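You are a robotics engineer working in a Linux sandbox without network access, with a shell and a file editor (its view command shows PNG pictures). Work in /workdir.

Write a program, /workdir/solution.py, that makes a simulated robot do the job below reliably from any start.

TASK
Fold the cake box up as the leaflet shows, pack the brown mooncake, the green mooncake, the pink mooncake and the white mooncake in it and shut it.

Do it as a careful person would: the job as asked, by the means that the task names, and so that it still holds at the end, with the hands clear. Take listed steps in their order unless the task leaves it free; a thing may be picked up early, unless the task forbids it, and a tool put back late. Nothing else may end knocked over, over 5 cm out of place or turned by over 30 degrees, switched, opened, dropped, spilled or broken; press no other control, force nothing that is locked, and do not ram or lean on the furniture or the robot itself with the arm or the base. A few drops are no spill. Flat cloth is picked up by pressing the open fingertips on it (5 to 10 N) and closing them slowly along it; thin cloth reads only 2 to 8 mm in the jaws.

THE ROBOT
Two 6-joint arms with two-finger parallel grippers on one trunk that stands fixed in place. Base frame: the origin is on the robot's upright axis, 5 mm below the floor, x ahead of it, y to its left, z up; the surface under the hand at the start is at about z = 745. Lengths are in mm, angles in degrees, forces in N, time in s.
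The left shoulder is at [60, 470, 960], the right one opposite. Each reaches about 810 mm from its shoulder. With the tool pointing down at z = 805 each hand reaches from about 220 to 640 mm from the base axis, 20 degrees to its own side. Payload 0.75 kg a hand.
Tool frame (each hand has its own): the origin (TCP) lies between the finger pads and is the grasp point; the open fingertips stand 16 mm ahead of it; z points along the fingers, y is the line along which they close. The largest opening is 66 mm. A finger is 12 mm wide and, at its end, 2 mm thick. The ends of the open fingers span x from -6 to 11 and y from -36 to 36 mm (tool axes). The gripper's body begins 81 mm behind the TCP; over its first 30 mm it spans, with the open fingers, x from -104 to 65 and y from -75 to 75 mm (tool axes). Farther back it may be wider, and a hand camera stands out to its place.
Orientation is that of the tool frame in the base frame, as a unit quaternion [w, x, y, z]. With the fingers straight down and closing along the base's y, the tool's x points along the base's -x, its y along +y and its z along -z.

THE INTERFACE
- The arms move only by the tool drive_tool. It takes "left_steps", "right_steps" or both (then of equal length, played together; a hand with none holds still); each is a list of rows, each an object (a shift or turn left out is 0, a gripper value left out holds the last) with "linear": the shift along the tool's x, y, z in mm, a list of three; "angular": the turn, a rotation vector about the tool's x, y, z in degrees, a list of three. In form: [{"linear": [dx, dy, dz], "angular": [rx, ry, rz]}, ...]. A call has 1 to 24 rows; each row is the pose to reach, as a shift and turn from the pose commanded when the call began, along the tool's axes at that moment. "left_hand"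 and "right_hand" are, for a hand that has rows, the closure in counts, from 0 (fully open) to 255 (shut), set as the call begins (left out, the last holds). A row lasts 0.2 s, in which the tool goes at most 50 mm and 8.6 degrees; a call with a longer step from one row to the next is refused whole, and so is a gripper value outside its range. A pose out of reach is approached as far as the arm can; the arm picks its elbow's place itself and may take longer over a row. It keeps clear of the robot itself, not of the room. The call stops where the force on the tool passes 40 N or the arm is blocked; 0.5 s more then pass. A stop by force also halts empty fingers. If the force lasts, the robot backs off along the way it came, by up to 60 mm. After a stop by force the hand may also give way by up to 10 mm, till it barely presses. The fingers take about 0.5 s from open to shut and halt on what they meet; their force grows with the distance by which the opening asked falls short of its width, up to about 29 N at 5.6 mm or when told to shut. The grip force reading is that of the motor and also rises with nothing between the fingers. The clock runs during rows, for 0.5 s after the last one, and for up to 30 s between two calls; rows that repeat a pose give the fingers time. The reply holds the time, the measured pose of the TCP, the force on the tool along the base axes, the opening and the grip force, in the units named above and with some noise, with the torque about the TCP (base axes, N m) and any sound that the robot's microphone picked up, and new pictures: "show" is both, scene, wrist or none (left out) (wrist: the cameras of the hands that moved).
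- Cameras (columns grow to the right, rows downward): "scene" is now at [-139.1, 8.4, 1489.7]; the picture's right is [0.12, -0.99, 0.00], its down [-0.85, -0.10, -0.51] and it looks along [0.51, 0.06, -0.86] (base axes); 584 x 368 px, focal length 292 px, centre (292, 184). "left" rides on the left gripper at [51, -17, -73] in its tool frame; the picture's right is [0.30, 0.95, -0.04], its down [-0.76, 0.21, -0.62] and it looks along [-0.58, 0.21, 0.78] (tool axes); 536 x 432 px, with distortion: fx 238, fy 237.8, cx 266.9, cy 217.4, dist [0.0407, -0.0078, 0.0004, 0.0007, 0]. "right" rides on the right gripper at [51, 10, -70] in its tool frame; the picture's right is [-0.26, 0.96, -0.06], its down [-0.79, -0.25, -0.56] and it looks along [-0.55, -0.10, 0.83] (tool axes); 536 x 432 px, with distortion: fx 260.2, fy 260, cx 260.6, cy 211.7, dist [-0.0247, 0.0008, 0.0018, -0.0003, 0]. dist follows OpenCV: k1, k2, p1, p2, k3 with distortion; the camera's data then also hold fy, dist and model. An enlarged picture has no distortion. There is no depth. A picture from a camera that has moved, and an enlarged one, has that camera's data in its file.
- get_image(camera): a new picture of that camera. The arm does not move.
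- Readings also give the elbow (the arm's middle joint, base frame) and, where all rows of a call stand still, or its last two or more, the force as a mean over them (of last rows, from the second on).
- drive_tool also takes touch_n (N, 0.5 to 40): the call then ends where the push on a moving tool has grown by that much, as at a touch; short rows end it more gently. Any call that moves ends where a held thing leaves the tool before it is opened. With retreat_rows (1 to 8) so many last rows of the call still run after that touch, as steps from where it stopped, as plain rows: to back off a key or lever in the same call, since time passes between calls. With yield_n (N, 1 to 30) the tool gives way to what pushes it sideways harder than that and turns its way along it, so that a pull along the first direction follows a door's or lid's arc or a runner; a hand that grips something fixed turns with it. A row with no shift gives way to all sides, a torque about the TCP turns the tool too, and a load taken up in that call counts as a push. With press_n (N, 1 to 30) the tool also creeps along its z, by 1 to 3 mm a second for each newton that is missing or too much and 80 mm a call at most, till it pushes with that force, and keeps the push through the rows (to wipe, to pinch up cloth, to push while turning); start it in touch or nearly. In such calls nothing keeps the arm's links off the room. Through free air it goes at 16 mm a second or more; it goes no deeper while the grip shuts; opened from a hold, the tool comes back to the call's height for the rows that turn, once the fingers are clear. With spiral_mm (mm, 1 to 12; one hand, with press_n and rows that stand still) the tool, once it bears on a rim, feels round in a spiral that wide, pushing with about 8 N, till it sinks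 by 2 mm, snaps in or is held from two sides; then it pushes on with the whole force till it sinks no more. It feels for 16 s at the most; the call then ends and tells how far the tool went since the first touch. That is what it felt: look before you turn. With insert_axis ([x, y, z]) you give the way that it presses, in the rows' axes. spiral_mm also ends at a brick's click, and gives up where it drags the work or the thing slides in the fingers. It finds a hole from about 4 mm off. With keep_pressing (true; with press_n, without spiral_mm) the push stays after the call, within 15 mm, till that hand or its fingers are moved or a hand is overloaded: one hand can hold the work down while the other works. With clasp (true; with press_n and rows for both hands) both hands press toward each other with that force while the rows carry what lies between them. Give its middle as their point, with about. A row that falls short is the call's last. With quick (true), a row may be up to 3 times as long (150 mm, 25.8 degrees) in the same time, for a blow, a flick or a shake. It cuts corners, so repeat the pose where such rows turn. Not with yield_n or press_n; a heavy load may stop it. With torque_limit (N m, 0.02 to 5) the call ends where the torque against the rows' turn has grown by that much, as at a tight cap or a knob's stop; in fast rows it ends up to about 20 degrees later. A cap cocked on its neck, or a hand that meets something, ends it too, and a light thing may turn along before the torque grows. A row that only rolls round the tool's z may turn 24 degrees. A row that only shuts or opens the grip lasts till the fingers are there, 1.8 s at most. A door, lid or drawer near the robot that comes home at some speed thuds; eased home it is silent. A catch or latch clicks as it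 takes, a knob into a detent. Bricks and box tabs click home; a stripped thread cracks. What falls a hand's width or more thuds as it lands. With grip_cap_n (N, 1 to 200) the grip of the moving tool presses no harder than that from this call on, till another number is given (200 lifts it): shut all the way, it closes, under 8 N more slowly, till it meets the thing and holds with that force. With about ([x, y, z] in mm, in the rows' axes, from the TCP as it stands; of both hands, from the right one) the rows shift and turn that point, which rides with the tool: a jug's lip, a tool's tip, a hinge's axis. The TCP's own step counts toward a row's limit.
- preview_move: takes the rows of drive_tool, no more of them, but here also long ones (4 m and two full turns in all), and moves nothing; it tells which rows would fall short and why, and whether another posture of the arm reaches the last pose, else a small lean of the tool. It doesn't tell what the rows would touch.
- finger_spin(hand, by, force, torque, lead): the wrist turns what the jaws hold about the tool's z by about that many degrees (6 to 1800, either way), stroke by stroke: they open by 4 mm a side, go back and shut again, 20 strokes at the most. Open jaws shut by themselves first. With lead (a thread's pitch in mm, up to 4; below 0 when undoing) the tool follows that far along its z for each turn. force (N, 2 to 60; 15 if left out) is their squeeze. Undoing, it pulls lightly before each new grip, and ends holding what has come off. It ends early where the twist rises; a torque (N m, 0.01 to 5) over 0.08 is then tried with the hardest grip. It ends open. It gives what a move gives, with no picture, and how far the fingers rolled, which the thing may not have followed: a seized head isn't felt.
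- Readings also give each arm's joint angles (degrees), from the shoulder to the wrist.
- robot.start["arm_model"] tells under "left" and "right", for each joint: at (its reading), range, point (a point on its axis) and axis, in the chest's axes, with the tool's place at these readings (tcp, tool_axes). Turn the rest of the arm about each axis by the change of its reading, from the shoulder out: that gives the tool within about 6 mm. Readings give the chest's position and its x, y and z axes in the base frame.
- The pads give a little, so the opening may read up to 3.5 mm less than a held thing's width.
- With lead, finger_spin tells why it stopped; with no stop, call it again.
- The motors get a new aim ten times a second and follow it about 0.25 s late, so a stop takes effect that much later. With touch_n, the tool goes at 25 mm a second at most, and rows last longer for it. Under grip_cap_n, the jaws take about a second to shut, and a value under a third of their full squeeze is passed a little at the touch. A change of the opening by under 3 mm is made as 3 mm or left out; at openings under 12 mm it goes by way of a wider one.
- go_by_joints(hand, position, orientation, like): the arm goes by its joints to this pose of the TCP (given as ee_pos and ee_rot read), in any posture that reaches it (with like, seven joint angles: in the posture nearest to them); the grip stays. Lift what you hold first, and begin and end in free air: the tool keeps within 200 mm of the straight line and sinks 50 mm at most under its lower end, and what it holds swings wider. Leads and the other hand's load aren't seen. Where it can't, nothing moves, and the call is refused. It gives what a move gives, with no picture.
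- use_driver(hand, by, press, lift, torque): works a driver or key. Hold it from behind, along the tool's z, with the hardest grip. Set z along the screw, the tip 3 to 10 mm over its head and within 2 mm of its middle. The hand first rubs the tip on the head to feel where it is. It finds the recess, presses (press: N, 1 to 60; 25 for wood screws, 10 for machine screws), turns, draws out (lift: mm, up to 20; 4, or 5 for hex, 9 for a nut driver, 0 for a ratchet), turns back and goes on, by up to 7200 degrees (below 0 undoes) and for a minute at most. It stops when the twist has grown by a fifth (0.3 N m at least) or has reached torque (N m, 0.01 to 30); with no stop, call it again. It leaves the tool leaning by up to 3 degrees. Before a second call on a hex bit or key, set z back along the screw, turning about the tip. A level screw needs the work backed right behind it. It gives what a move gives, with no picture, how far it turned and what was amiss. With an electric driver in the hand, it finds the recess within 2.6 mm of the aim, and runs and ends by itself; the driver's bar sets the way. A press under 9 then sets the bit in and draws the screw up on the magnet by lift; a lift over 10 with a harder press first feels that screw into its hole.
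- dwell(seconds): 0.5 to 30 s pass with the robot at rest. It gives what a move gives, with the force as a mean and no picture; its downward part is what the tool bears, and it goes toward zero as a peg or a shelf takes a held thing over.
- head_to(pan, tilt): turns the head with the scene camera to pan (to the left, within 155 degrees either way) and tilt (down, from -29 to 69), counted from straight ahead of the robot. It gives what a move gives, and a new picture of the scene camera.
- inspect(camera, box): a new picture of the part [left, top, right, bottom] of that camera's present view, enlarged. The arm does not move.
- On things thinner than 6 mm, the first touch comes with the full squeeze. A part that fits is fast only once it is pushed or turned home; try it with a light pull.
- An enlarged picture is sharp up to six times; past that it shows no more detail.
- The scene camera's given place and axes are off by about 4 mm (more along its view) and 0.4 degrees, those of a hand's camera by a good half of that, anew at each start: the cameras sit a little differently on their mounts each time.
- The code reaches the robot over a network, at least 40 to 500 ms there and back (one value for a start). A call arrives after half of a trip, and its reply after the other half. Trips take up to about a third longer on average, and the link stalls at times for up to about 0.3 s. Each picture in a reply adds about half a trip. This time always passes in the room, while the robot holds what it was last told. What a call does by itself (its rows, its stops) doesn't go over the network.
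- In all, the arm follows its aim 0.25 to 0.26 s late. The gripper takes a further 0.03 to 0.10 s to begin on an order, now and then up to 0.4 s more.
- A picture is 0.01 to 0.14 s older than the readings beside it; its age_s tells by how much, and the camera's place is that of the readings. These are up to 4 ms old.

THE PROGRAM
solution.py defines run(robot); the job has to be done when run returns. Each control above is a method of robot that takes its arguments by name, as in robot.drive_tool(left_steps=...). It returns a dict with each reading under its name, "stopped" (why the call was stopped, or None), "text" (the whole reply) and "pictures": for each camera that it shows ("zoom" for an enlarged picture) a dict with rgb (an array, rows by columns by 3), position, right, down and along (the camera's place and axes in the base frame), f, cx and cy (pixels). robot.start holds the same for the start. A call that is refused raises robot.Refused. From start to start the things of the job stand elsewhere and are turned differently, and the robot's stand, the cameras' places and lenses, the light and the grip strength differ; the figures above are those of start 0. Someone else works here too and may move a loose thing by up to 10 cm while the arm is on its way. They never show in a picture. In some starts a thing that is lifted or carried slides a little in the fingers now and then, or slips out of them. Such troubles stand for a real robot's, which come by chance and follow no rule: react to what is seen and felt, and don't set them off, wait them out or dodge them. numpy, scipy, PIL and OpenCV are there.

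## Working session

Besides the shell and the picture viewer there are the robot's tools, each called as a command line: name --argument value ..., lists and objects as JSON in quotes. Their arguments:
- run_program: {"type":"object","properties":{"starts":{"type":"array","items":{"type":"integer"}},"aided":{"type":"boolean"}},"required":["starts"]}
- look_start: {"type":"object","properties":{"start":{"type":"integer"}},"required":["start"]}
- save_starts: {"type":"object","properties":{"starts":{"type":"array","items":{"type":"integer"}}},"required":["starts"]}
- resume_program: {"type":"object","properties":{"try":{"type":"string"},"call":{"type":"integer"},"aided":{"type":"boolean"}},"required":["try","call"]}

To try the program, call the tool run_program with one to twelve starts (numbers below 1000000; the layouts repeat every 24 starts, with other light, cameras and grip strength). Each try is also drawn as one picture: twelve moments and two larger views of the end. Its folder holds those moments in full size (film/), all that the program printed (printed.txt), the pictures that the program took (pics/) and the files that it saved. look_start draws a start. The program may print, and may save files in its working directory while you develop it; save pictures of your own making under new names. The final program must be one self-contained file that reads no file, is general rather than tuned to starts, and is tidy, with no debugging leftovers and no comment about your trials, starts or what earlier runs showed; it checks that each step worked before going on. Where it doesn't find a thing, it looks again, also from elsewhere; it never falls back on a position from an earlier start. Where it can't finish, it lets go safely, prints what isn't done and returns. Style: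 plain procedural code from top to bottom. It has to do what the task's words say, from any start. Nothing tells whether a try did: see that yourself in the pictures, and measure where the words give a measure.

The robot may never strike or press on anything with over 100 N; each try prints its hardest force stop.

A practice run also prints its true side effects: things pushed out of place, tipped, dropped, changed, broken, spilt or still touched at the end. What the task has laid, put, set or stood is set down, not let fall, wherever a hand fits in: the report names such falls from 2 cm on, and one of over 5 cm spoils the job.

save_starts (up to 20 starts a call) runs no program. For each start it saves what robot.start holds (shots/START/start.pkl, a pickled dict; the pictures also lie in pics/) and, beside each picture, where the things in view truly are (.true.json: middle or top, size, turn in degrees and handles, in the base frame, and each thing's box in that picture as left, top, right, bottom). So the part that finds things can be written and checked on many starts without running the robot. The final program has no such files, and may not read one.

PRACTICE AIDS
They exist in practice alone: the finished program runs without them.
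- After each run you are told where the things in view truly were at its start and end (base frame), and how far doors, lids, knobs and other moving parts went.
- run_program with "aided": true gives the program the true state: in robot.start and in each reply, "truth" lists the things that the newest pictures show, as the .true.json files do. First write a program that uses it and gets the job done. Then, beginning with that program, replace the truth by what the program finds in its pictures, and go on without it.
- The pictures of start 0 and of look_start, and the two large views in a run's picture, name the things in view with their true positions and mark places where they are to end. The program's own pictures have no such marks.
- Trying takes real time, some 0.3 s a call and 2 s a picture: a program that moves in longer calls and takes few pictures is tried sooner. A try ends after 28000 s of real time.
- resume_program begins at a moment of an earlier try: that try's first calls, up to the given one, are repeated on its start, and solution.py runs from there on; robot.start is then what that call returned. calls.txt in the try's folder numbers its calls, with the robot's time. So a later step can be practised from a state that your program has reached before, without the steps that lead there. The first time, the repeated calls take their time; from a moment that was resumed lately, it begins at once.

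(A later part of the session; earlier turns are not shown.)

View /tmp/a.png

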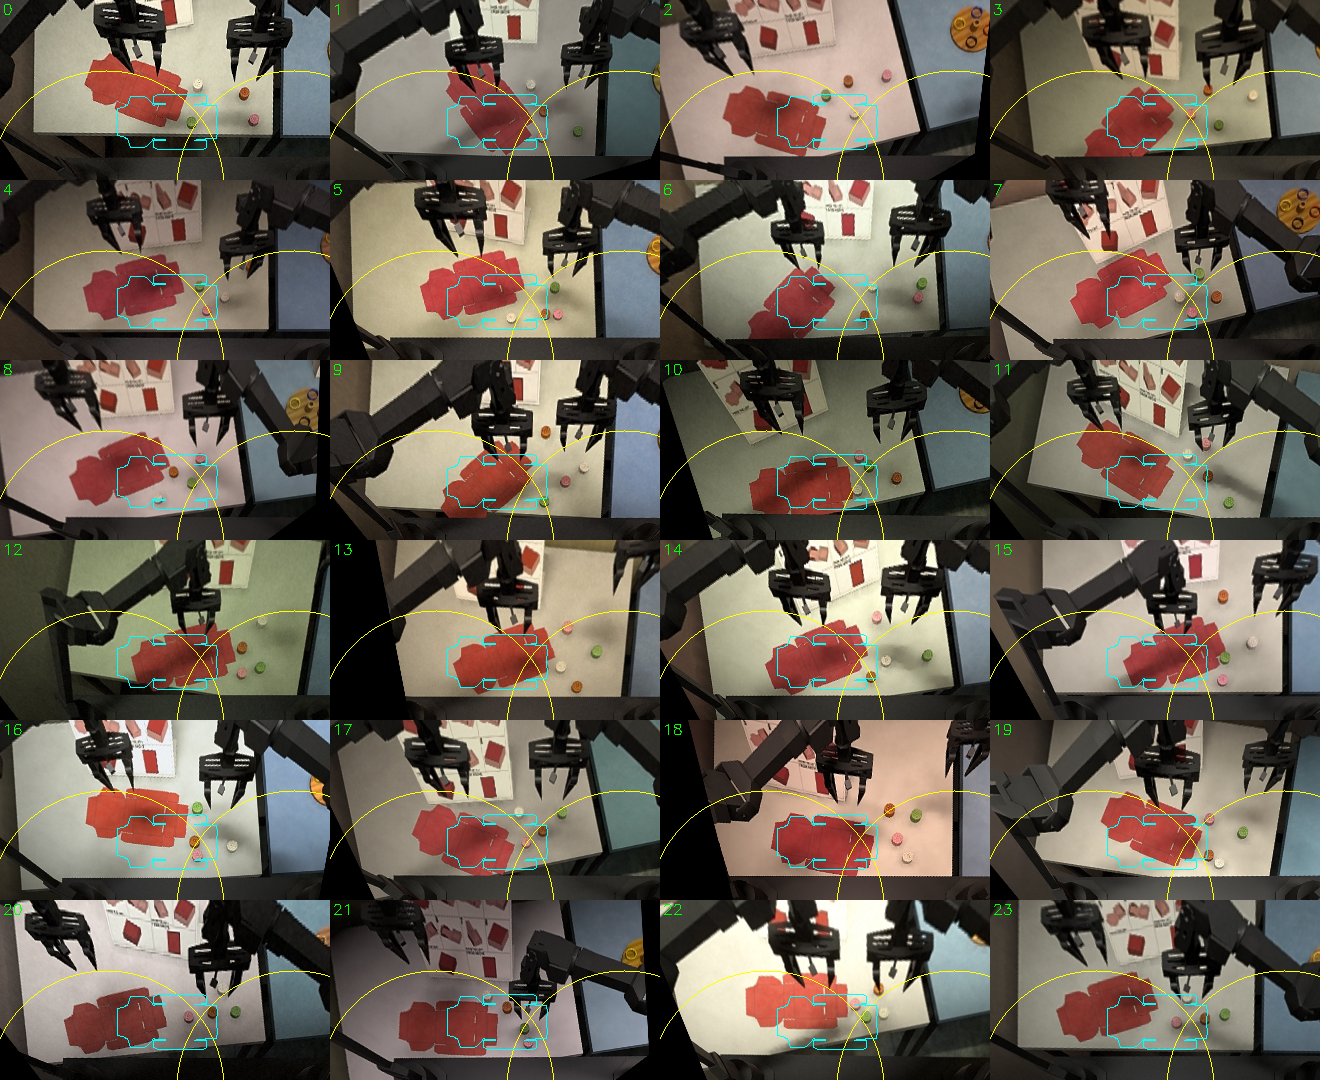

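```bash
cd /workdir && ls . dev tools runs | head -100 && cat dev/lib0.py dev/lib1.py
```

```text
.:
dev
pics
runs
shots
solution.py
start0
tools

dev:
e1.py
e2.py
e3.py
e4.py
e5.py
e6.py
e7.py
e8.py
e9.py
lib0.py
lib1.py
vis0.py

runs:
003_start2
004_start12
005_start12
005_start13
005_start15
006_start12
007_start12
008_start12
009_start12
010_start12
011_start12
011_start13
012_start12
013_start13
014_start13
015_start13
016_start13
017_start13
018_start13
019_start13
020_start12
021_start13
022_start13
023_start13

tools:
mk.sh
mont.py
plot.py
import pickle
import numpy as np
import cv2
from scipy.spatial.transform import Rotation as Rot
np.set_printoptions(suppress=True, precision=1, linewidth=200)

HANDS = ("left", "right")
SIDE = {"left": 1.0, "right": -1.0}
S = {"cmd": {}, "last": None, "log": [], "truth": {}, "n": 0}


def unit(v):
    v = np.asarray(v, float)
    return v / np.linalg.norm(v)


def rot(axis, deg):
    return Rot.from_rotvec(unit(axis) * np.radians(deg)).as_matrix()


def pose(R, p):
    T = np.eye(4)
    T[:3, :3] = R
    T[:3, 3] = p
    return T


def read_pose(r, h):
    w, x, y, z = r[h + "_ee_rot"]
    return pose(Rot.from_quat([x, y, z, w]).as_matrix(), r[h + "_ee_pos"])


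X, Y, Z = np.eye(3)
TOOL0 = np.array([[0, 0, 1.], [0, 1, 0], [-1, 0, 0]])


def fk(h, q):
    s = SIDE[h]
    R1 = rot(Z, -s * q[0])
    R2 = R1 @ rot(Y, q[1])
    R3 = R2 @ rot(Y, q[2] - 90)
    R6 = R3 @ rot(X, -s * q[3]) @ rot(Y, q[4]) @ rot(X, -s * q[5])
    sh = np.array([60, 470 * s, 960.])
    el = sh + R2 @ [59.55, 0, 300]
    wr = el + R3 @ [300, 0, 0]
    return pose(R6 @ TOOL0, wr + R6 @ [199.7, 0, 0]), el, wr


def ik(h, T):
    s = SIDE[h]
    w = T[:3, 3] - 199.7 * T[:3, 2] - [60, 470 * s, 960.]
    az = np.degrees(np.arctan2(w[1], w[0]))
    d = np.linalg.norm(w)
    a, b = 305.85, 300.0
    dd = min(d, a + b - 1e-3)
    elev = np.degrees(np.arcsin(w[2] / d))
    al = np.degrees(np.arccos((a * a + dd * dd - b * b) / (2 * a * dd)))
    be = np.degrees(np.arccos((b * b + dd * dd - a * a) / (2 * b * dd)))
    q1 = 90 - (elev + al) - 11.227
    q2 = 90 - (elev - be) - q1
    M = (rot(Z, az) @ rot(Y, q1 + q2 - 90)).T @ T[:3, :3] @ TOOL0.T
    q4 = np.degrees(np.arccos(np.clip(M[0, 0], -1, 1)))
    q3 = np.degrees(np.arctan2(M[1, 0], -M[2, 0]))
    q5 = np.degrees(np.arctan2(M[0, 1], M[0, 2]))
    return np.array([-s * az, q1, q2, -s * q3, q4, -s * q5]), d


def joints(r, h):
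    q = r[h + "_joint angles"]
    return np.array([q[0], q[1], q[3], q[4], q[5], q[6]])


def note(r, tag=""):
    S["n"] += 1
    if "left_ee_pos" in r:
        S["last"] = r
    for t in r.get("truth") or []:
        S["truth"][t["name"].replace("cake box ", "")] = dict(t, n=S["n"])
    S["log"].append(dict(n=S["n"], tag=tag, cmd={h: S["cmd"][h].copy() for h in S["cmd"]}, r={k: v for k, v in r.items() if k != "pictures"},
                         pics={k: {a: b for a, b in v.items()} for k, v in (r.get("pictures") or {}).items()}))
    return r


def dump():
    pickle.dump(S["log"], open("log.pkl", "wb"))


def begin(robot):
    S["robot"] = robot
    for h in HANDS:
        S["cmd"][h] = read_pose(robot.start, h)
    S["n"] = -1
    note(robot.start)


def between(A, B, u):
    rv = Rot.from_matrix(A[:3, :3].T @ B[:3, :3]).as_rotvec()
    return pose(A[:3, :3] @ Rot.from_rotvec(rv * u).as_matrix(), A[:3, 3] + u * (B[:3, 3] - A[:3, 3]))


def apart(A, B):
    return np.linalg.norm(A[:3, 3] - B[:3, 3]), np.degrees(Rot.from_matrix(A[:3, :3].T @ B[:3, :3]).magnitude())


def move(left=None, right=None, lgap=None, rgap=None, mm=40, deg=8, hold=0, show=None, tag="", **kw):
    ways = {h: (w if isinstance(w, list) else [w]) for h, w in (("left", left), ("right", right)) if w is not None}
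    gaps = {h: g for h, g in (("left", lgap), ("right", rgap)) if g is not None}
    for h in gaps:
        ways.setdefault(h, [S["cmd"][h]])
    n = max(len(w) for w in ways.values())
    ways = {h: [S["cmd"][h]] + w + [w[-1]] * (n - len(w)) for h, w in ways.items()}
    rows = {h: [] for h in ways}
    for i in range(n):
        k = 1
        for w in ways.values():
            d, a = apart(w[i], w[i + 1])
            k = max(k, int(np.ceil(d / mm)), int(np.ceil(a / deg)))
        for h, w in ways.items():
            rows[h] += [between(w[i], w[i + 1], (j + 1) / k) for j in range(k)]
    for h in rows:
        rows[h] += [rows[h][-1]] * hold
    total = len(next(iter(rows.values())))
    for i in range(0, total, 24):
        args = dict(kw)
        for h in rows:
            inv = np.linalg.inv(S["cmd"][h])
            ds = [inv @ T for T in rows[h][i:i + 24]]
            args[h + "_steps"] = [{"linear": D[:3, 3].tolist(), "angular": np.degrees(Rot.from_matrix(D[:3, :3]).as_rotvec()).tolist()} for D in ds]
            if h in gaps:
                args[h + "_hand"] = int(round(255 * (1 - np.clip(gaps[h] / 66, 0, 1))))
        if show and i + 24 >= total:
            args["show"] = show
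        r = S["robot"].drive_tool(**args)
        for h in rows:
            S["cmd"][h] = rows[h][i:i + 24][-1]
        note(r, tag)
        if "out of reach" in r["text"]:
            r["stopped"] = [l for l in r["text"].split("\n") if "out of reach" in l][0]
        if r["stopped"]:
            print("STOPPED", S["n"], tag, r["stopped"].replace("; the commanded pose is now the measured one", ""))
            break
    return r


def project(cam, P):
    d = np.asarray(P, float) - cam["position"]
    z = d @ cam["along"]
    return np.stack([cam["cx"] + cam["f"] * (d @ cam["right"]) / z, cam["cy"] + cam["f"] * (d @ cam["down"]) / z], -1)


def zoom(P, half, tag=""):
    cam = S["scene"]
    c = project(cam, P)
    w = half * cam["f"] / ((np.asarray(P) - cam["position"]) @ cam["along"])
    b = [int(max(0, c[0] - w)), int(max(0, c[1] - w * .63)), int(min(584, c[0] + w)), int(min(368, c[1] + w * .63))]
    return note(S["robot"].inspect(camera="scene", box=b), tag)


def head_at(P):
    d = np.asarray(P) - [-135, 0, 1495]
    r = note(S["robot"].head_to(pan=float(np.degrees(np.arctan2(d[1], d[0]))), tilt=float(np.degrees(np.arctan2(-d[2], np.hypot(d[0], d[1]))))), "head")
    S["scene"] = r["pictures"]["scene"]
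    return r


def axes(z, y):
    z = unit(z)
    x = unit(np.cross(y, z))
    return np.stack([x, np.cross(z, x), z], 1)


DOWN = axes(-Z, Y)

TIP = pose(np.eye(3), [2.5, 0, 16])
OFFS = {416: ([-0.72, -0.14, 0.02, 1.65, 0.66, 3.93], [-0.23, -0.36, 0.03, 0.82, 0.44, 1.11], (416.3, 22.2, 752.2), 14.15),
        433: ([0.51, 0.34, -0.38, -1.91, 0.54, 0.38], [0.75, 0.18, -0.14, -1.66, -0.21, -4.45], (433.4, 75.6, 743.8), 19.97)}
OFF = {}
KP = np.array([43, 265, 227, 78, 37, 10.4])
SHORT = {'left side': 'LS', 'right side': 'RS', 'left front ear': 'LF', 'right front ear': 'RF', 'left back ear': 'LB', 'right back ear': 'RB', 'front wall': 'FW', 'wall top': 'WT',
         'inner wall': 'IW', 'back wall': 'BW', 'lid': 'LID', 'left lid wing': 'LW', 'right lid wing': 'RW', 'lid flap': 'FL'}


def tool(az, tilt, roll):
    return rot(Z, az) @ rot(Y, -tilt) @ DOWN @ rot(Z, roll)


def quat(R):
    x, y, z, w = Rot.from_matrix(R).as_quat()
    return [w, x, y, z]


def read_q(h):
    r = S['last']
    q = joints(r, h)
    return ik(h, pose(between(read_pose(r, h), fk(h, q)[0], .5)[:3, :3], r[h + '_ee_pos']))[0]


def tip(h):
    return fk(h, read_q(h) + OFF[h])[0] @ TIP


def band(h, q):
    T, el, wr = fk(h, q)
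    u = rot(Z, -SIDE[h] * q[0])[:, 0]
    e, f, t = (el - [60, 470 * SIDE[h], 0]) @ u, (wr - el) @ u, (T[:3, 3] - wr) @ u
    return (np.array([-.31, -.05 + .0013 * e + .0007 * f, .08, -.1, -.05 + .0015 * t, -.28]),
            np.array([.31, .2 + .005 * e + .0026 * f + .001 * t, .62 + .0013 * f, .1, .18 + .0015 * t, .22]))


def jac(h, q):
    p = (fk(h, q)[0] @ TIP)[:3, 3]
    return np.stack([((fk(h, q + e * .01)[0] @ TIP)[:3, 3] - p) / np.radians(.01) / 1000 for e in np.eye(6)], 1)


def load(h):
    q = read_q(h)
    e = q - ik(h, S['cmd'][h])[0]
    return e - np.clip(e, *band(h, q))


def felt(h):
    q = read_q(h)
    w = np.array([.15, 2.5, 1.5, .3, .15, 1])
    return np.linalg.lstsq(jac(h, q).T / w[:, None], np.radians(load(h)) * KP / w, rcond=None)[0]


def sync(h, lift=0):
    T = read_pose(S['last'], h)
    T[2, 3] += lift
    r = S['robot'].go_by_joints(hand=h, position=T[:3, 3].tolist(), orientation=quat(T[:3, :3]))
    S['cmd'][h] = T
    note(r, 'sync')


def setup(robot, key=None):
    begin(robot)
    l, r, c, yaw = OFFS[key or int(S['truth']['cake box']['centre'][0])]
    OFF.update(left=np.array(l), right=np.array(r))
    S['B'] = pose(rot(Z, yaw), c)
    for h in HANDS:
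        sync(h, 10)


def boxpose():
    b = S['truth']['cake box']
    return pose(rot(Z, b['yaw']), [b['centre'][0], b['centre'][1], S['B'][2, 3]])


def report(tag):
    r = S['last']
    b = S['truth']['cake box']
    s = f"{S['n']:3d} {tag:8s} " + ' '.join(f"{v}{S['truth'][k]['now']:.0f}" + ('' if S['truth'][k]['n'] == S['n'] else '?') for k, v in SHORT.items() if k in S['truth'] and abs(S['truth'][k]['now']) > .5)
    f = lambda v, n=1: ','.join(f'{x:.{n}f}' for x in v)
    s += f" | box {f(at(np.linalg.inv(S['B']), b['centre']), 0)} y{b['yaw']:.0f} t{b['tilt']}"
    for h in HANDS:
        p = at(np.linalg.inv(S['B']), tip(h)[:3, 3])
        if p[2] < 200 and h in S.get('moved', HANDS):
            s += f" | {h[0]} {f(p)} e {f((tip(h)[:3, 3] - S['want'][h][:3, 3]) @ S['B'][:3, :3])} g{r[h + '_finger_gap']:.0f}/{r[h + '_grip_force']:.0f} F {f(felt(h) @ S['B'][:3, :3])}"
    snd = [l for l in r['text'].split('\n') if 'sound' in l or 'heard' in l]
    print(s, *snd)


def go(left=None, right=None, tag='', joint=False, look=False, mm=30, deg=6, keep=0, push={}, **kw):
    ways = {h: [S['B'] @ T for T in (w if isinstance(w, list) else [w])] for h, w in (("left", left), ("right", right)) if w is not None}
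    S.setdefault('want', {})
    S['moved'] = list(ways) + [h for h in HANDS if kw.get(h[0] + 'gap') is not None]
    n = max([len(w) for w in ways.values()] + [0])
    ways = {h: [tip(h)] + w + [w[-1]] * (n - len(w)) for h, w in ways.items()}
    qs = {h: [] for h in ways}
    toq = lambda h, T: ik(h, T @ np.linalg.inv(TIP))[0] - OFF[h]
    for i in range(n):
        k = 1
        for h, w in ways.items():
            d, a = apart(w[i], w[i + 1])
            if joint:
                a = max(a, np.abs(toq(h, w[i]) - toq(h, w[i + 1])).max())
            k = max(k, int(np.ceil(d / mm)), int(np.ceil(a / deg)))
        for h, w in ways.items():
            for j in range(k):
                u = (j + 1) / k
                qs[h].append(toq(h, w[i]) * (1 - u) + toq(h, w[i + 1]) * u if joint else toq(h, between(w[i], w[i + 1], u)))
    a = {}
    for h in ways:
        S['want'][h] = ways[h][-1]
        for T in ways[h][1:]:
            q, d = ik(h, T @ np.linalg.inv(TIP))
            if d > 600 or abs(q[5]) > 172 or abs(q[3]) > 172 or q[4] > 124 or q[4] < 15:
                print('  LIMIT', h, q, d)
                break
        q0 = read_q(h)
        lo, hi = band(h, q0)
        s = np.clip((hi - (q0 - ik(h, S['cmd'][h])[0])) / (hi - lo), 0, 1)
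        extra = load(h) * keep
        a[h] = []
        for q in qs[h]:
            s = np.clip(s + (q - q0) / .15, 0, 1)
            q0 = q
            lo, hi = band(h, q)
            ff = np.degrees(jac(h, q).T @ S['B'][:3, :3] @ push[h] / KP) if h in push else 0
            a[h].append(fk(h, q - (hi + np.clip(s + ff / .3, 0, 1) * (lo - hi)) - extra + ff)[0])
    r = move(tag=tag, **a, mm=48, deg=8.4, **kw)
    if r['stopped'] and 'left the tool' in r['stopped']:
        for h in S['moved']:
            S['cmd'][h] = read_pose(r, h)
    elif r['stopped']:
        dump()
        raise RuntimeError('stopped')
    if look:
        zoom(at(S['B'], S.get('eye', [0, 0, 20])), S.get('wide', 230))
    if tag:
        report(tag)
    return r


def P(R, x, y, z, fy=0):
    return pose(R, np.array([x, y, z]) - fy * R[:, 1])


def peek(h, p, half, tag='peek'):
    cam = S['robot'].start['pictures'].get(h) or S['cam' + h]
    M = S.setdefault('M' + h, np.linalg.inv(read_pose(S['robot'].start, h)) @ cam_pose(cam))
    C = tip(h) @ np.linalg.inv(TIP) @ M
    W = at(S['B'], p)
    c = pixels(cam, C, W)
    w = max(36, half * cam['f'] / ((W - C[:3, 3]) @ C[:3, 2]))
    c = np.clip(c, [w, w * .8], [536 - w, 432 - w * .8])
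    return note(S['robot'].inspect(camera=h, box=[int(v) for v in (c[0] - w, c[1] - w * .8, c[0] + w, c[1] + w * .8)]), tag)
```

```bash
cd /workdir && cat dev/vis0.py dev/e9.py dev/e2.py tools/mk.sh; cat /tmp/c.py /tmp/c2.py
```

```text
HALF = [(0, -183.5), (29.7, -183.5), (32.7, -186.5), (63, -186.5), (66, -183.5), (81, -183.5), (84.3, -129), (88.5, -128.5), (88.5, -80), (90, -74), (90.3, -133), (126, -133),
        (136, -113), (136, -73.5), (138, -73.5), (138, 73.5), (136, 73.5), (136, 112), (126, 132), (90.3, 132), (90.3, 74), (86.7, 74), (86.7, 128), (83, 128), (83, 135),
        (91, 136.5), (99, 141.5), (108, 151), (117, 164.5), (125.3, 181), (125.3, 247), (83.3, 264.5), (83, 271), (77, 271.5), (65.3, 313), (0, 313)]
OUTLINE = np.array(HALF + [(-x, y) for x, y in HALF[-2:0:-1]], float)
SLOTS = [np.array([(29.3, -72.5), (29.3, -67.7), (66.5, -67.7), (66.5, -72.5)]), np.array([(-66.5, -72.5), (-66.5, -67.7), (-29.3, -67.7), (-29.3, -72.5)])]


def along_edges(poly, step):
    pts, nrm, idx = [], [], []
    for i, (a, b) in enumerate(zip(poly, np.roll(poly, -1, 0))):
        n = int(np.linalg.norm(b - a) / step)
        for u in (np.arange(n) + .5) / max(n, 1):
            pts.append(a + u * (b - a))
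            nrm.append(unit([b[1] - a[1], a[0] - b[0]]))
            idx.append(i)
    return np.array(pts), np.array(nrm), np.array(idx)


def cam_pose(cam):
    u, _, vt = np.linalg.svd(np.stack([cam["right"], cam["down"], cam["along"]], 1))
    return pose(u @ vt, cam["position"])


def pixels(cam, C, P):
    d = (np.asarray(P, float) - C[:3, 3]) @ C[:3, :3]
    z = np.maximum(d[..., 2], 1.0)
    x, y = d[..., 0] / z, d[..., 1] / z
    if cam.get("dist") is not None:
        k1, k2, p1, p2, k3 = cam["dist"]
        r2 = np.minimum(x * x + y * y, 3.5)
        g = 1 + r2 * (k1 + r2 * (k2 + r2 * k3))
        x, y = x * g + 2 * p1 * x * y + p2 * (r2 + 2 * x * x), y * g + p1 * (r2 + 2 * y * y) + 2 * p2 * x * y
    return np.stack([cam["cx"] - .5 + cam["f"] * x, cam["cy"] - .5 + cam.get("fy", cam["f"]) * y], -1)


def at(T, P):
    return np.asarray(P, float) @ T[:3, :3].T + T[:3, 3]


FINGER = np.array([(x, y, z) for z, xs, ys in ((16, (-3.5, 8.5), (0, 2)), (-34, (-22, 20), (3, 24)), (-48, (-28, 28), (4, 27)), (-60, (-29, 28), (5, 28))) for x in xs for y in ys], float)


def finger_mask(cam, M, gap, grow=8):
    m = np.zeros(cam["rgb"].shape[:2], np.uint8)
    for s in (-1, 1):
        P = (FINGER + [0, gap / 2, 0]) * [1, s, 1]
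        cv2.fillConvexPoly(m, cv2.convexHull(np.clip(pixels(cam, M, P), -3000, 3000).astype(np.int32)), 1)
    return cv2.dilate(m, np.ones((2 * grow + 1, 2 * grow + 1), np.uint8))


def sample(img, uv):
    uv = uv.astype(np.float32)
    return cv2.remap(img, uv[..., 0], uv[..., 1], cv2.INTER_LINEAR, borderMode=cv2.BORDER_REPLICATE)


def find_edges(cam, mask, uv, n, reach):
    rgb = cam["rgb"].astype(np.float32)
    t = np.arange(-reach - 3, reach + 3.01, .5)
    line = uv[:, None] + t[None, :, None] * n[:, None]
    tang = np.stack([-n[:, 1], n[:, 0]], 1)[:, None]
    c = sum(sample(rgb, line + k * tang) for k in (-1, 0, 1)) / 3
    H, W = mask.shape
    bad = (sample(mask.astype(np.float32), line) > 0) | (line[..., 0] < 1) | (line[..., 0] > W - 2) | (line[..., 1] < 1) | (line[..., 1] > H - 2)
    red = c[..., 0] - c[..., 1]
    rel = red / (c[..., 0] + c[..., 1] + 12)
    g = (red[:, 4:-8] - red[:, 8:-4])
    ok = (rel[:, :-12] > .24) & (rel[:, 12:] < .14) & ~bad[:, :-12] & ~bad[:, 12:]
    tt = t[6:-6]
    sc = g * ok * (1 - .5 * np.abs(tt) / reach)
    i = np.clip(sc.argmax(1), 1, len(tt) - 2)
    k = np.arange(len(uv))
    a, b, d = g[k, i - 1], g[k, i], g[k, i + 1]
    off = tt[i] + .5 * np.clip(.5 * (a - d) / np.minimum(a - 2 * b + d, -1e-3), -1, 1)
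    return uv + off[:, None] * n, sc[k, i] > 8


def twist(v):
    return pose(Rot.from_rotvec(np.radians(v[3:])).as_matrix(), v[:3])


def fit_cam(cam, mask, C, B, reaches=(30, 20, 12, 6, 3, 3)):
    p, n, _ = along_edges(OUTLINE, 4)
    P = at(B, np.c_[p, np.zeros(len(p))])
    Tn = np.c_[-n[:, 1], n[:, 0], np.zeros(len(p))] @ B[:3, :3].T
    v = np.zeros(6)
    for reach in reaches:
        uv = pixels(cam, C @ twist(v), P)
        tg = pixels(cam, C @ twist(v), P + Tn) - uv
        nn = np.stack([-tg[:, 1], tg[:, 0]], 1)
        nn /= np.linalg.norm(nn, axis=1)[:, None] + 1e-9
        hit, ok = find_edges(cam, mask, np.clip(uv, -999, 1999), nn, reach)
        if ok.sum() < 20:
            return None
        for it in range(5):
            f = lambda v: ((pixels(cam, C @ twist(v), P[ok]) - hit[ok]) * nn[ok]).sum(1)
            r = f(v)
            J = np.stack([(f(v + e * .01) - r) / .01 for e in np.eye(6)], 1)
            w = 1 / (1 + (r / (reach / 5)) ** 2)
            prior = np.diag([1 / 15 ** 2] * 3 + [1 / 4 ** 2] * 3) * (reach / 3) ** 2
            H = J.T @ (J * w[:, None]) + prior
            v = v - np.linalg.solve(H, J.T @ (w * r) + prior @ v)
    return dict(C=C @ twist(v), n=ok.sum(), rms=np.median(np.abs(r)), cov=np.linalg.inv(H), hit=hit, ok=ok, nn=nn, uv=pixels(cam, C @ twist(v), P), r=r)

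def best_roll(h,R,p):
    c=[R,R@rot(Z,180)]
    return min(c,key=lambda R:abs(ik(h,S['B']@pose(R,p))[0][5]))

def wait(s,tag='wait'):
    note(S['robot'].dwell(seconds=s));report(tag)

def ang(n): return S['truth'][n]['now']

def pinch(h,name,hinge,out,L,tops,lean=0,t0=-2.2,Fz=15):
    S['B']=boxpose()
    hinge=np.array([*hinge,0.]);out=np.array([*out,0.]);ax=np.cross(out,Z)
    R0=best_roll(h,rot(out,lean)@axes(-Z,out),hinge)
    I=hinge+out*(L+3-66)
    def Q(th,z,g):
        M=rot(ax,th)
        return pose(M@R0,I+Z*z+M@(out*g/2+Z*6*abs(np.sin(np.radians(lean)))))
    T=np.linalg.inv(S['B'])@tip(h);T[2,3]=max(T[2,3],80)
    g=h[0]+'gap'
    G=lambda T,**kw:go(**{h:T},**kw)
    gap=lambda:S['last'][h+'_finger_gap']
    G(T,grip_cap_n=200,**{g:66})
    G(Q(t0,80,66),joint=True,show='wrist')
    G(Q(t0,6,66),mm=15)
    G(Q(t0,3,66),mm=2)
    F={h:[0,0,-Fz]}
    G(Q(t0,-1,66),mm=2,push=F)
    go(**{g:40},grip_cap_n=9)
    T=np.linalg.inv(S['B'])@tip(h);I=T[:3,3]-out*gap()/2;I[2]=0
    G([Q(u,-1,gap()) for u in np.linspace(t0,35,7)[1:]],push=F,deg=8.3,tag='roll')
    go(**{g:66},grip_cap_n=200)
    top=35
    for nxt,t in tops:
        G([Q(top,6,66)],**{g:66},grip_cap_n=200)
        S['B']=boxpose()
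        I=hinge-out*5
        G([Q(u,5,66) for u in np.linspace(top,0,4)],tag='back')
        a=ang(name)
        I=hinge-out*3
        gp=min(66,max(0,L*np.cos(np.radians(a))+3))
        G(Q(0,2,gp),**{g:gp})
        G(Q(0,-1,gp),mm=2,push=F)
        while gp>0:
            gp=max(0,gp-9)
            G(Q(0,-1,gp+5),**{g:gp},grip_cap_n=14,push=F)
            if gap()>gp+5: break
        G([Q(u,-1,gap()) for u in np.linspace(0,nxt,7)],push=F,deg=8.3,tag='roll')
        for k in range(int(np.ceil(t/30))): note(S['robot'].dwell(seconds=min(t,30)))
        if t: report(f'held{t}')
        top=nxt
        gp=gap()
        G([Q(u,3,gp) for u in (top,max(0,top-15))],**{g:gp+15})
        top=max(0,top-15)
    G([Q(top,10,gp),Q(0,80,gp)],tag='up',**{g:66})

def run(robot):
    setup(robot)
    head_at([400,100,800])
    pinch("left",'left side',(-86.5,20),(-1,0),51.5,[(45,10),(20,0),(20,5),(20,15),(20,30),(20,60),(20,180),(42,60)])
    wait(30)
    dump()

def tool(az, tilt, roll):
    return rot(Z, az) @ rot(Y, -tilt) @ DOWN @ rot(Z, roll)

def run(robot):
    begin(robot)
    head_at([400,0,800])
    move(left=pose(DOWN,[300,450,1000]),right=pose(DOWN,[300,-450,1000]),hold=1,show='scene')
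    b=S['truth']['cake box'];B=pose(rot(Z,b['yaw']),b['centre'])
    zoom((B@[0,60,0,1])[:3],290)
    rng=np.random.default_rng(1)
    for h in HANDS:
        s=SIDE[h];n=0
        while n<26:
            p=B[:3,3]+[rng.uniform(-130,100),rng.uniform(-130,130)+s*60,rng.uniform(70,180)]
            R=rot(np.r_[rng.normal(size=2),0],rng.uniform(0,35))@tool(-s*50,10,rng.uniform(-160,160))
            T=pose(R,p);q,d=ik(h,T)
            c=(T@[50,0,-72,1])[:3];a=R@[-.57,.15*s,.8]
            hit=c+a*(B[2,3]-c[2])/a[2]
            if d>595 or abs(q[5])>165 or abs(q[3])>80 or q[4]>120 or a[2]>-.55 or np.linalg.norm(hit-B[:3,3])>130: continue
            n+=1
            q0=ik(h,S['cmd'][h])[0]
            way=[fk(h,q0+(q-q0)*u)[0] for u in np.linspace(0,1,6)[1:]]
            move(**{h:way},hold=1,show='wrist',tag='cal')
        for g in (40,20,0,66):
            move(**{h[0]+'gap':g},hold=3,show='wrist',tag='fing')
        q0=ik(h,S['cmd'][h])[0];q=ik(h,pose(DOWN,[300,450*s,1000]))[0]
        move(**{h:[fk(h,q0+(q-q0)*u)[0] for u in np.linspace(0,1,6)[1:]]})
    dump()
cd /workdir; cat dev/lib0.py dev/vis0.py dev/lib1.py dev/$1.py > solution.py
exec(open('/workdir/dev/lib0.py').read());exec(open('/workdir/dev/vis0.py').read())
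D={}
ims=[]
for st in (12,13,15):
    L=pickle.load(open(f'/workdir/runs/005_start{st}/log.pkl','rb'))
    tr={}
    for l in L:
        for t in l['r'].get('truth',[]): tr[t['name']]=t
    loc={'cake box':(0,0),'cake box lid':(0,199.3),'cake box back wall':(0,102.3),'cake box front wall':(0,-102.4),'cake box inner wall':(0,-159.6),'cake box left side':(-112.2,0),'cake box right side':(112.2,0),'cake box lid flap':(0,292.3),'cake box left lid wing':(-101.5,202.6),'cake box right lid wing':(101.5,202.6),'cake box left front ear':(-112,-102.5),'cake box right front ear':(112,-102.5)}
    a=np.array([complex(*v) for v in loc.values()]);b=np.array([complex(*tr[k]['centre'][:2]) for k in loc])
    ang=np.angle(((b-b.mean())*np.conj(a-a.mean())).sum());o=b.mean()-a.mean()*np.exp(1j*ang)
    B=pose(rot(Z,np.degrees(ang)),[o.real,o.imag,(tr['cake box']['centre'][2]+1.5+tr['cake box inside']['top'][2])/2])
    print(st,B[:3,3],np.degrees(ang))
    for l in L:
        if l['tag']=='cal' and l['pics']:
            h=list(l['pics'])[0];cam=l['pics'][h];T=read_pose(l['r'],h);C=cam_pose(cam);M=np.linalg.inv(T)@C
            mask=finger_mask(cam,M,66)
            f=fit_cam(cam,mask,C,B)
            if f is None: print('fail');continue
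            Tt=f['C']@np.linalg.inv(M)
            print(h,l['n'],f['n'],round(f['rms'],2),'q',joints(l['r'],h),'dp',Tt[:3,3]-T[:3,3],'dq',ik(h,Tt)[0]-ik(h,T)[0],'sd',np.sqrt(np.diag(f['cov']))[:3].max().round(1),'M',M[:3,3],'cmd-meas',ik(h,l['cmd'][h])[0]-ik(h,T)[0])
            D.setdefault((st,h),[]).append(dict(f,T=T,Cm=C,M=M,q=joints(l['r'],h),cmd=l['cmd'][h],B=B,cam=cam,r0=l['r']))
            im=cam['rgb'].copy();im[mask>0]=im[mask>0]//2+np.uint8([0,0,60])
            for u,k in zip(f['uv'],f['ok']): cv2.circle(im,tuple(np.clip(u,-99,999).round().astype(int).tolist()),1,(0,255,0) if k else (0,0,255),-1)
            ims.append(im)
pickle.dump(D,open('/tmp/D.pkl','wb'))
ims=ims[::13][:12]
cv2.imwrite('/tmp/a.png',np.vstack([np.hstack(ims[i:i+3]) for i in (0,3,6,9)])[...,::-1])
exec(open('/workdir/dev/lib0.py').read());exec(open('/workdir/dev/vis0.py').read())
from scipy.optimize import least_squares
np.set_printoptions(precision=2)
D=pickle.load(open('/tmp/D.pkl','rb'))
def untw(T): return np.r_[T[:3,3],np.degrees(Rot.from_matrix(T[:3,:3]).as_rotvec())]
def grav(h,q):
    def U(q):
        T,el,wr=fk(h,q)
        return (0.8*(el[2]*.7)+0.75*(el[2]+wr[2])/2+.7*at(T,[-12,0,-120])[2])*9.81e-3
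    return np.array([-(U(q+e*.1)-U(q))/np.radians(.1) for e in np.eye(6)])
for (st,h),V in D.items():
    M0=V[0]['M']@twist(np.mean([untw(np.linalg.inv(V[0]['M'])@v['M']) for v in V],0))
    for v in V:
        v['qm']=ik(h,v['Cm']@np.linalg.inv(M0))[0]*.5+.5*ik(h,v['T'])[0]
        v['W']=np.linalg.cholesky(np.linalg.inv(v['cov']+np.diag([.3]*3+[.1]*3)**2)).T
        v['g']=grav(h,v['qm']);v['e']=ik(h,v['cmd'])[0]-v['qm']
    for mode in (0,1,2):
        def pred(x,v):
            dq=x[:6]
            if mode>=1: dq=dq+x[12:18]*v['g']
            if mode>=2: dq=dq+x[18:24]*np.tanh(v['e']/.15)
            return fk(h,v['qm']+dq)[0]@M0@twist(x[6:12])
        def f(x):
            return np.concatenate([v['W']@untw(np.linalg.inv(v['C'])@pred(x,v)) for v in V]+[x/np.r_[[2]*6,[2]*3,[.25]*3,[.5]*6,[.3]*6]])
        s=least_squares(f,np.zeros(24),loss='soft_l1')
        tip=at(np.linalg.inv(M0),[2.5,0,16])
        E=np.array([at(pred(s.x,v),tip)-at(v['C'],tip) for v in V])
        print(st,h,mode,round(s.cost),'tip rms',E.std(0),'max',np.abs(E).max(0),'\n    ',s.x[:6],s.x[6:12],s.x[12:18],s.x[18:])
    G=np.array([v['g'] for v in V]);Ee=np.array([v['e'] for v in V])
    print('   sag',[np.polyfit(G[:,j],Ee[:,j],1).round(2).tolist() for j in range(1,6)],Ee.std(0))
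```

```bash
cd /workdir && ls start0/pics pics runs/023_start13 runs/003_start2 runs/003_start2/pics | head -80; cat shots/13/pics/*scene.true.json | head -150
```

```text
pics:

runs/003_start2:
calls.txt
film
film.png
pics
printed.txt
solution.py

runs/003_start2/pics:
000_left.json
000_left.png
000_right.json
000_right.png
000_scene.json
000_scene.png
001_left.json
001_left.png
001_scene.json
001_scene.png
002_zoom.json
002_zoom.png
003_zoom.json
003_zoom.png
004_zoom.json
004_zoom.png
005_zoom.json
005_zoom.png
006_zoom.json
006_zoom.png
007_zoom.json
007_zoom.png
008_zoom.json
008_zoom.png

runs/023_start13:
calls.txt
film
film.png
log.pkl
pics
printed.txt
solution.py

start0/pics:
000_left.json
000_left.png
000_right.json
000_right.png
000_scene.json
000_scene.png
{"time_s": 0.0, "things": [{"name": "cake box", "centre": [433.0, 76.0, 742.0], "size": [173.0, 153.0, 3.0], "yaw": 20.0, "tilt": 0, "foot_top_z": [741.0, 744.0], "box": [173, 153, 241, 211]}, {"name": "brown mooncake", "centre": [263.0, -230.0, 755.0], "size": [52.0, 52.0, 28.0], "yaw": 6.0, "tilt": 0, "foot_top_z": [741.0, 769.0], "box": [304, 185, 322, 203]}, {"name": "cake box inside", "top": [433.0, 77.0, 744.0], "size": [146.0, 116.0], "yaw": 20.0}, {"name": "green mooncake", "centre": [437.0, -328.0, 755.0], "size": [52.0, 52.0, 28.0], "yaw": -60.0, "tilt": 0, "foot_top_z": [741.0, 769.0], "box": [313, 138, 329, 153]}, {"name": "pink mooncake", "centre": [557.0, -183.0, 755.0], "size": [52.0, 52.0, 28.0], "yaw": 54.0, "tilt": 0, "foot_top_z": [741.0, 769.0], "box": [264, 124, 279, 139]}, {"name": "white mooncake", "centre": [360.0, -149.0, 755.0], "size": [52.0, 52.0, 28.0], "yaw": 117.0, "tilt": 0, "foot_top_z": [741.0, 769.0], "box": [271, 168, 287, 185]}, {"name": "cake box left side", "centre":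 [328.0, 37.0, 742.0], "moves": "turns", "axis": [-0.34, 0.94, 0.0], "pivot": [352.0, 46.0, 742.0], "now": -0.0, "shut_open": [90.0, 0.0], "box": [199, 185, 249, 222]}, {"name": "cake box left back ear", "centre": [293.0, 133.0, 742.0], "handles": [[296.0, 157.0, 742.0]], "moves": "turns", "axis": [0.94, 0.34, 0.0], "pivot": [302.0, 106.0, 742.0], "now": 0.0, "shut_open": [90.0, 0.0], "box": [182, 211, 207, 231]}, {"name": "cake box left front ear", "centre": [363.0, -59.0, 742.0], "handles": [[381.0, -77.0, 742.0]], "moves": "turns", "axis": [-0.94, -0.34, 0.0], "pivot": [353.0, -32.0, 742.0], "now": -0.0, "shut_open": [90.0, 0.0], "box": [241, 176, 262, 194]}, {"name": "cake box back wall", "centre": [398.0, 172.0, 742.0], "moves": "turns", "axis": [0.94, 0.34, 0.0], "pivot": [407.0, 148.0, 742.0], "now": -0.0, "shut_open": [90.0, 0.0], "box": [158, 174, 198, 220]}, {"name": "cake box left lid wing", "centre": [269.0, 231.0, 742.0], "handles": [[250.0, 237.0, 742.0]], "moves": "turns", "axis": [-0.34, 0.94, 0.0], "pivot": [288.0, 235.0, 742.0], "now": 0.0, "shut_open": [90.0, 0.0], "box": [138, 220, 181, 255]}, {"name": "cake box front wall", "centre": [468.0, -21.0, 742.0], "moves": "turns", "axis": [-0.94, -0.34, 0.0], "pivot": [460.0, 4.0, 742.0], "now": -0.0, "shut_open": [90.0, 0.0], "box": [215, 145, 254, 184]}, {"name": "cake box wall top", "centre": [478.0, -48.0, 742.0], "moves": "turns", "axis": [-0.94, -0.34, 0.0], "pivot": [477.0, -44.0, 742.0], "now": -0.0, "shut_open": [90.0, 0.0], "box": [227, 144, 255, 175]}, {"name": "cake box lid", "centre": [365.0, 263.0, 742.0], "moves": "turns", "axis": [0.94, 0.34, 0.0], "pivot": [390.0, 195.0, 742.0], "now": 0.0, "shut_open": [90.0, 0.0], "box": [115, 183, 182, 248]}, {"name": "cake box inner wall", "centre": [488.0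, -74.0, 742.0], "handles": [[494.0, -90.0, 742.0]], "moves": "turns", "axis": [-0.94, -0.34, 0.0], "pivot": [479.0, -51.0, 742.0], "now": -0.0, "shut_open": [90.0, 0.0], "box": [229, 138, 267, 174]}, {"name": "cake box right side", "centre": [539.0, 114.0, 742.0], "moves": "turns", "axis": [0.34, -0.94, 0.0], "pivot": [515.0, 105.0, 742.0], "now": -0.0, "shut_open": [90.0, 0.0], "box": [167, 143, 212, 174]}]}
```

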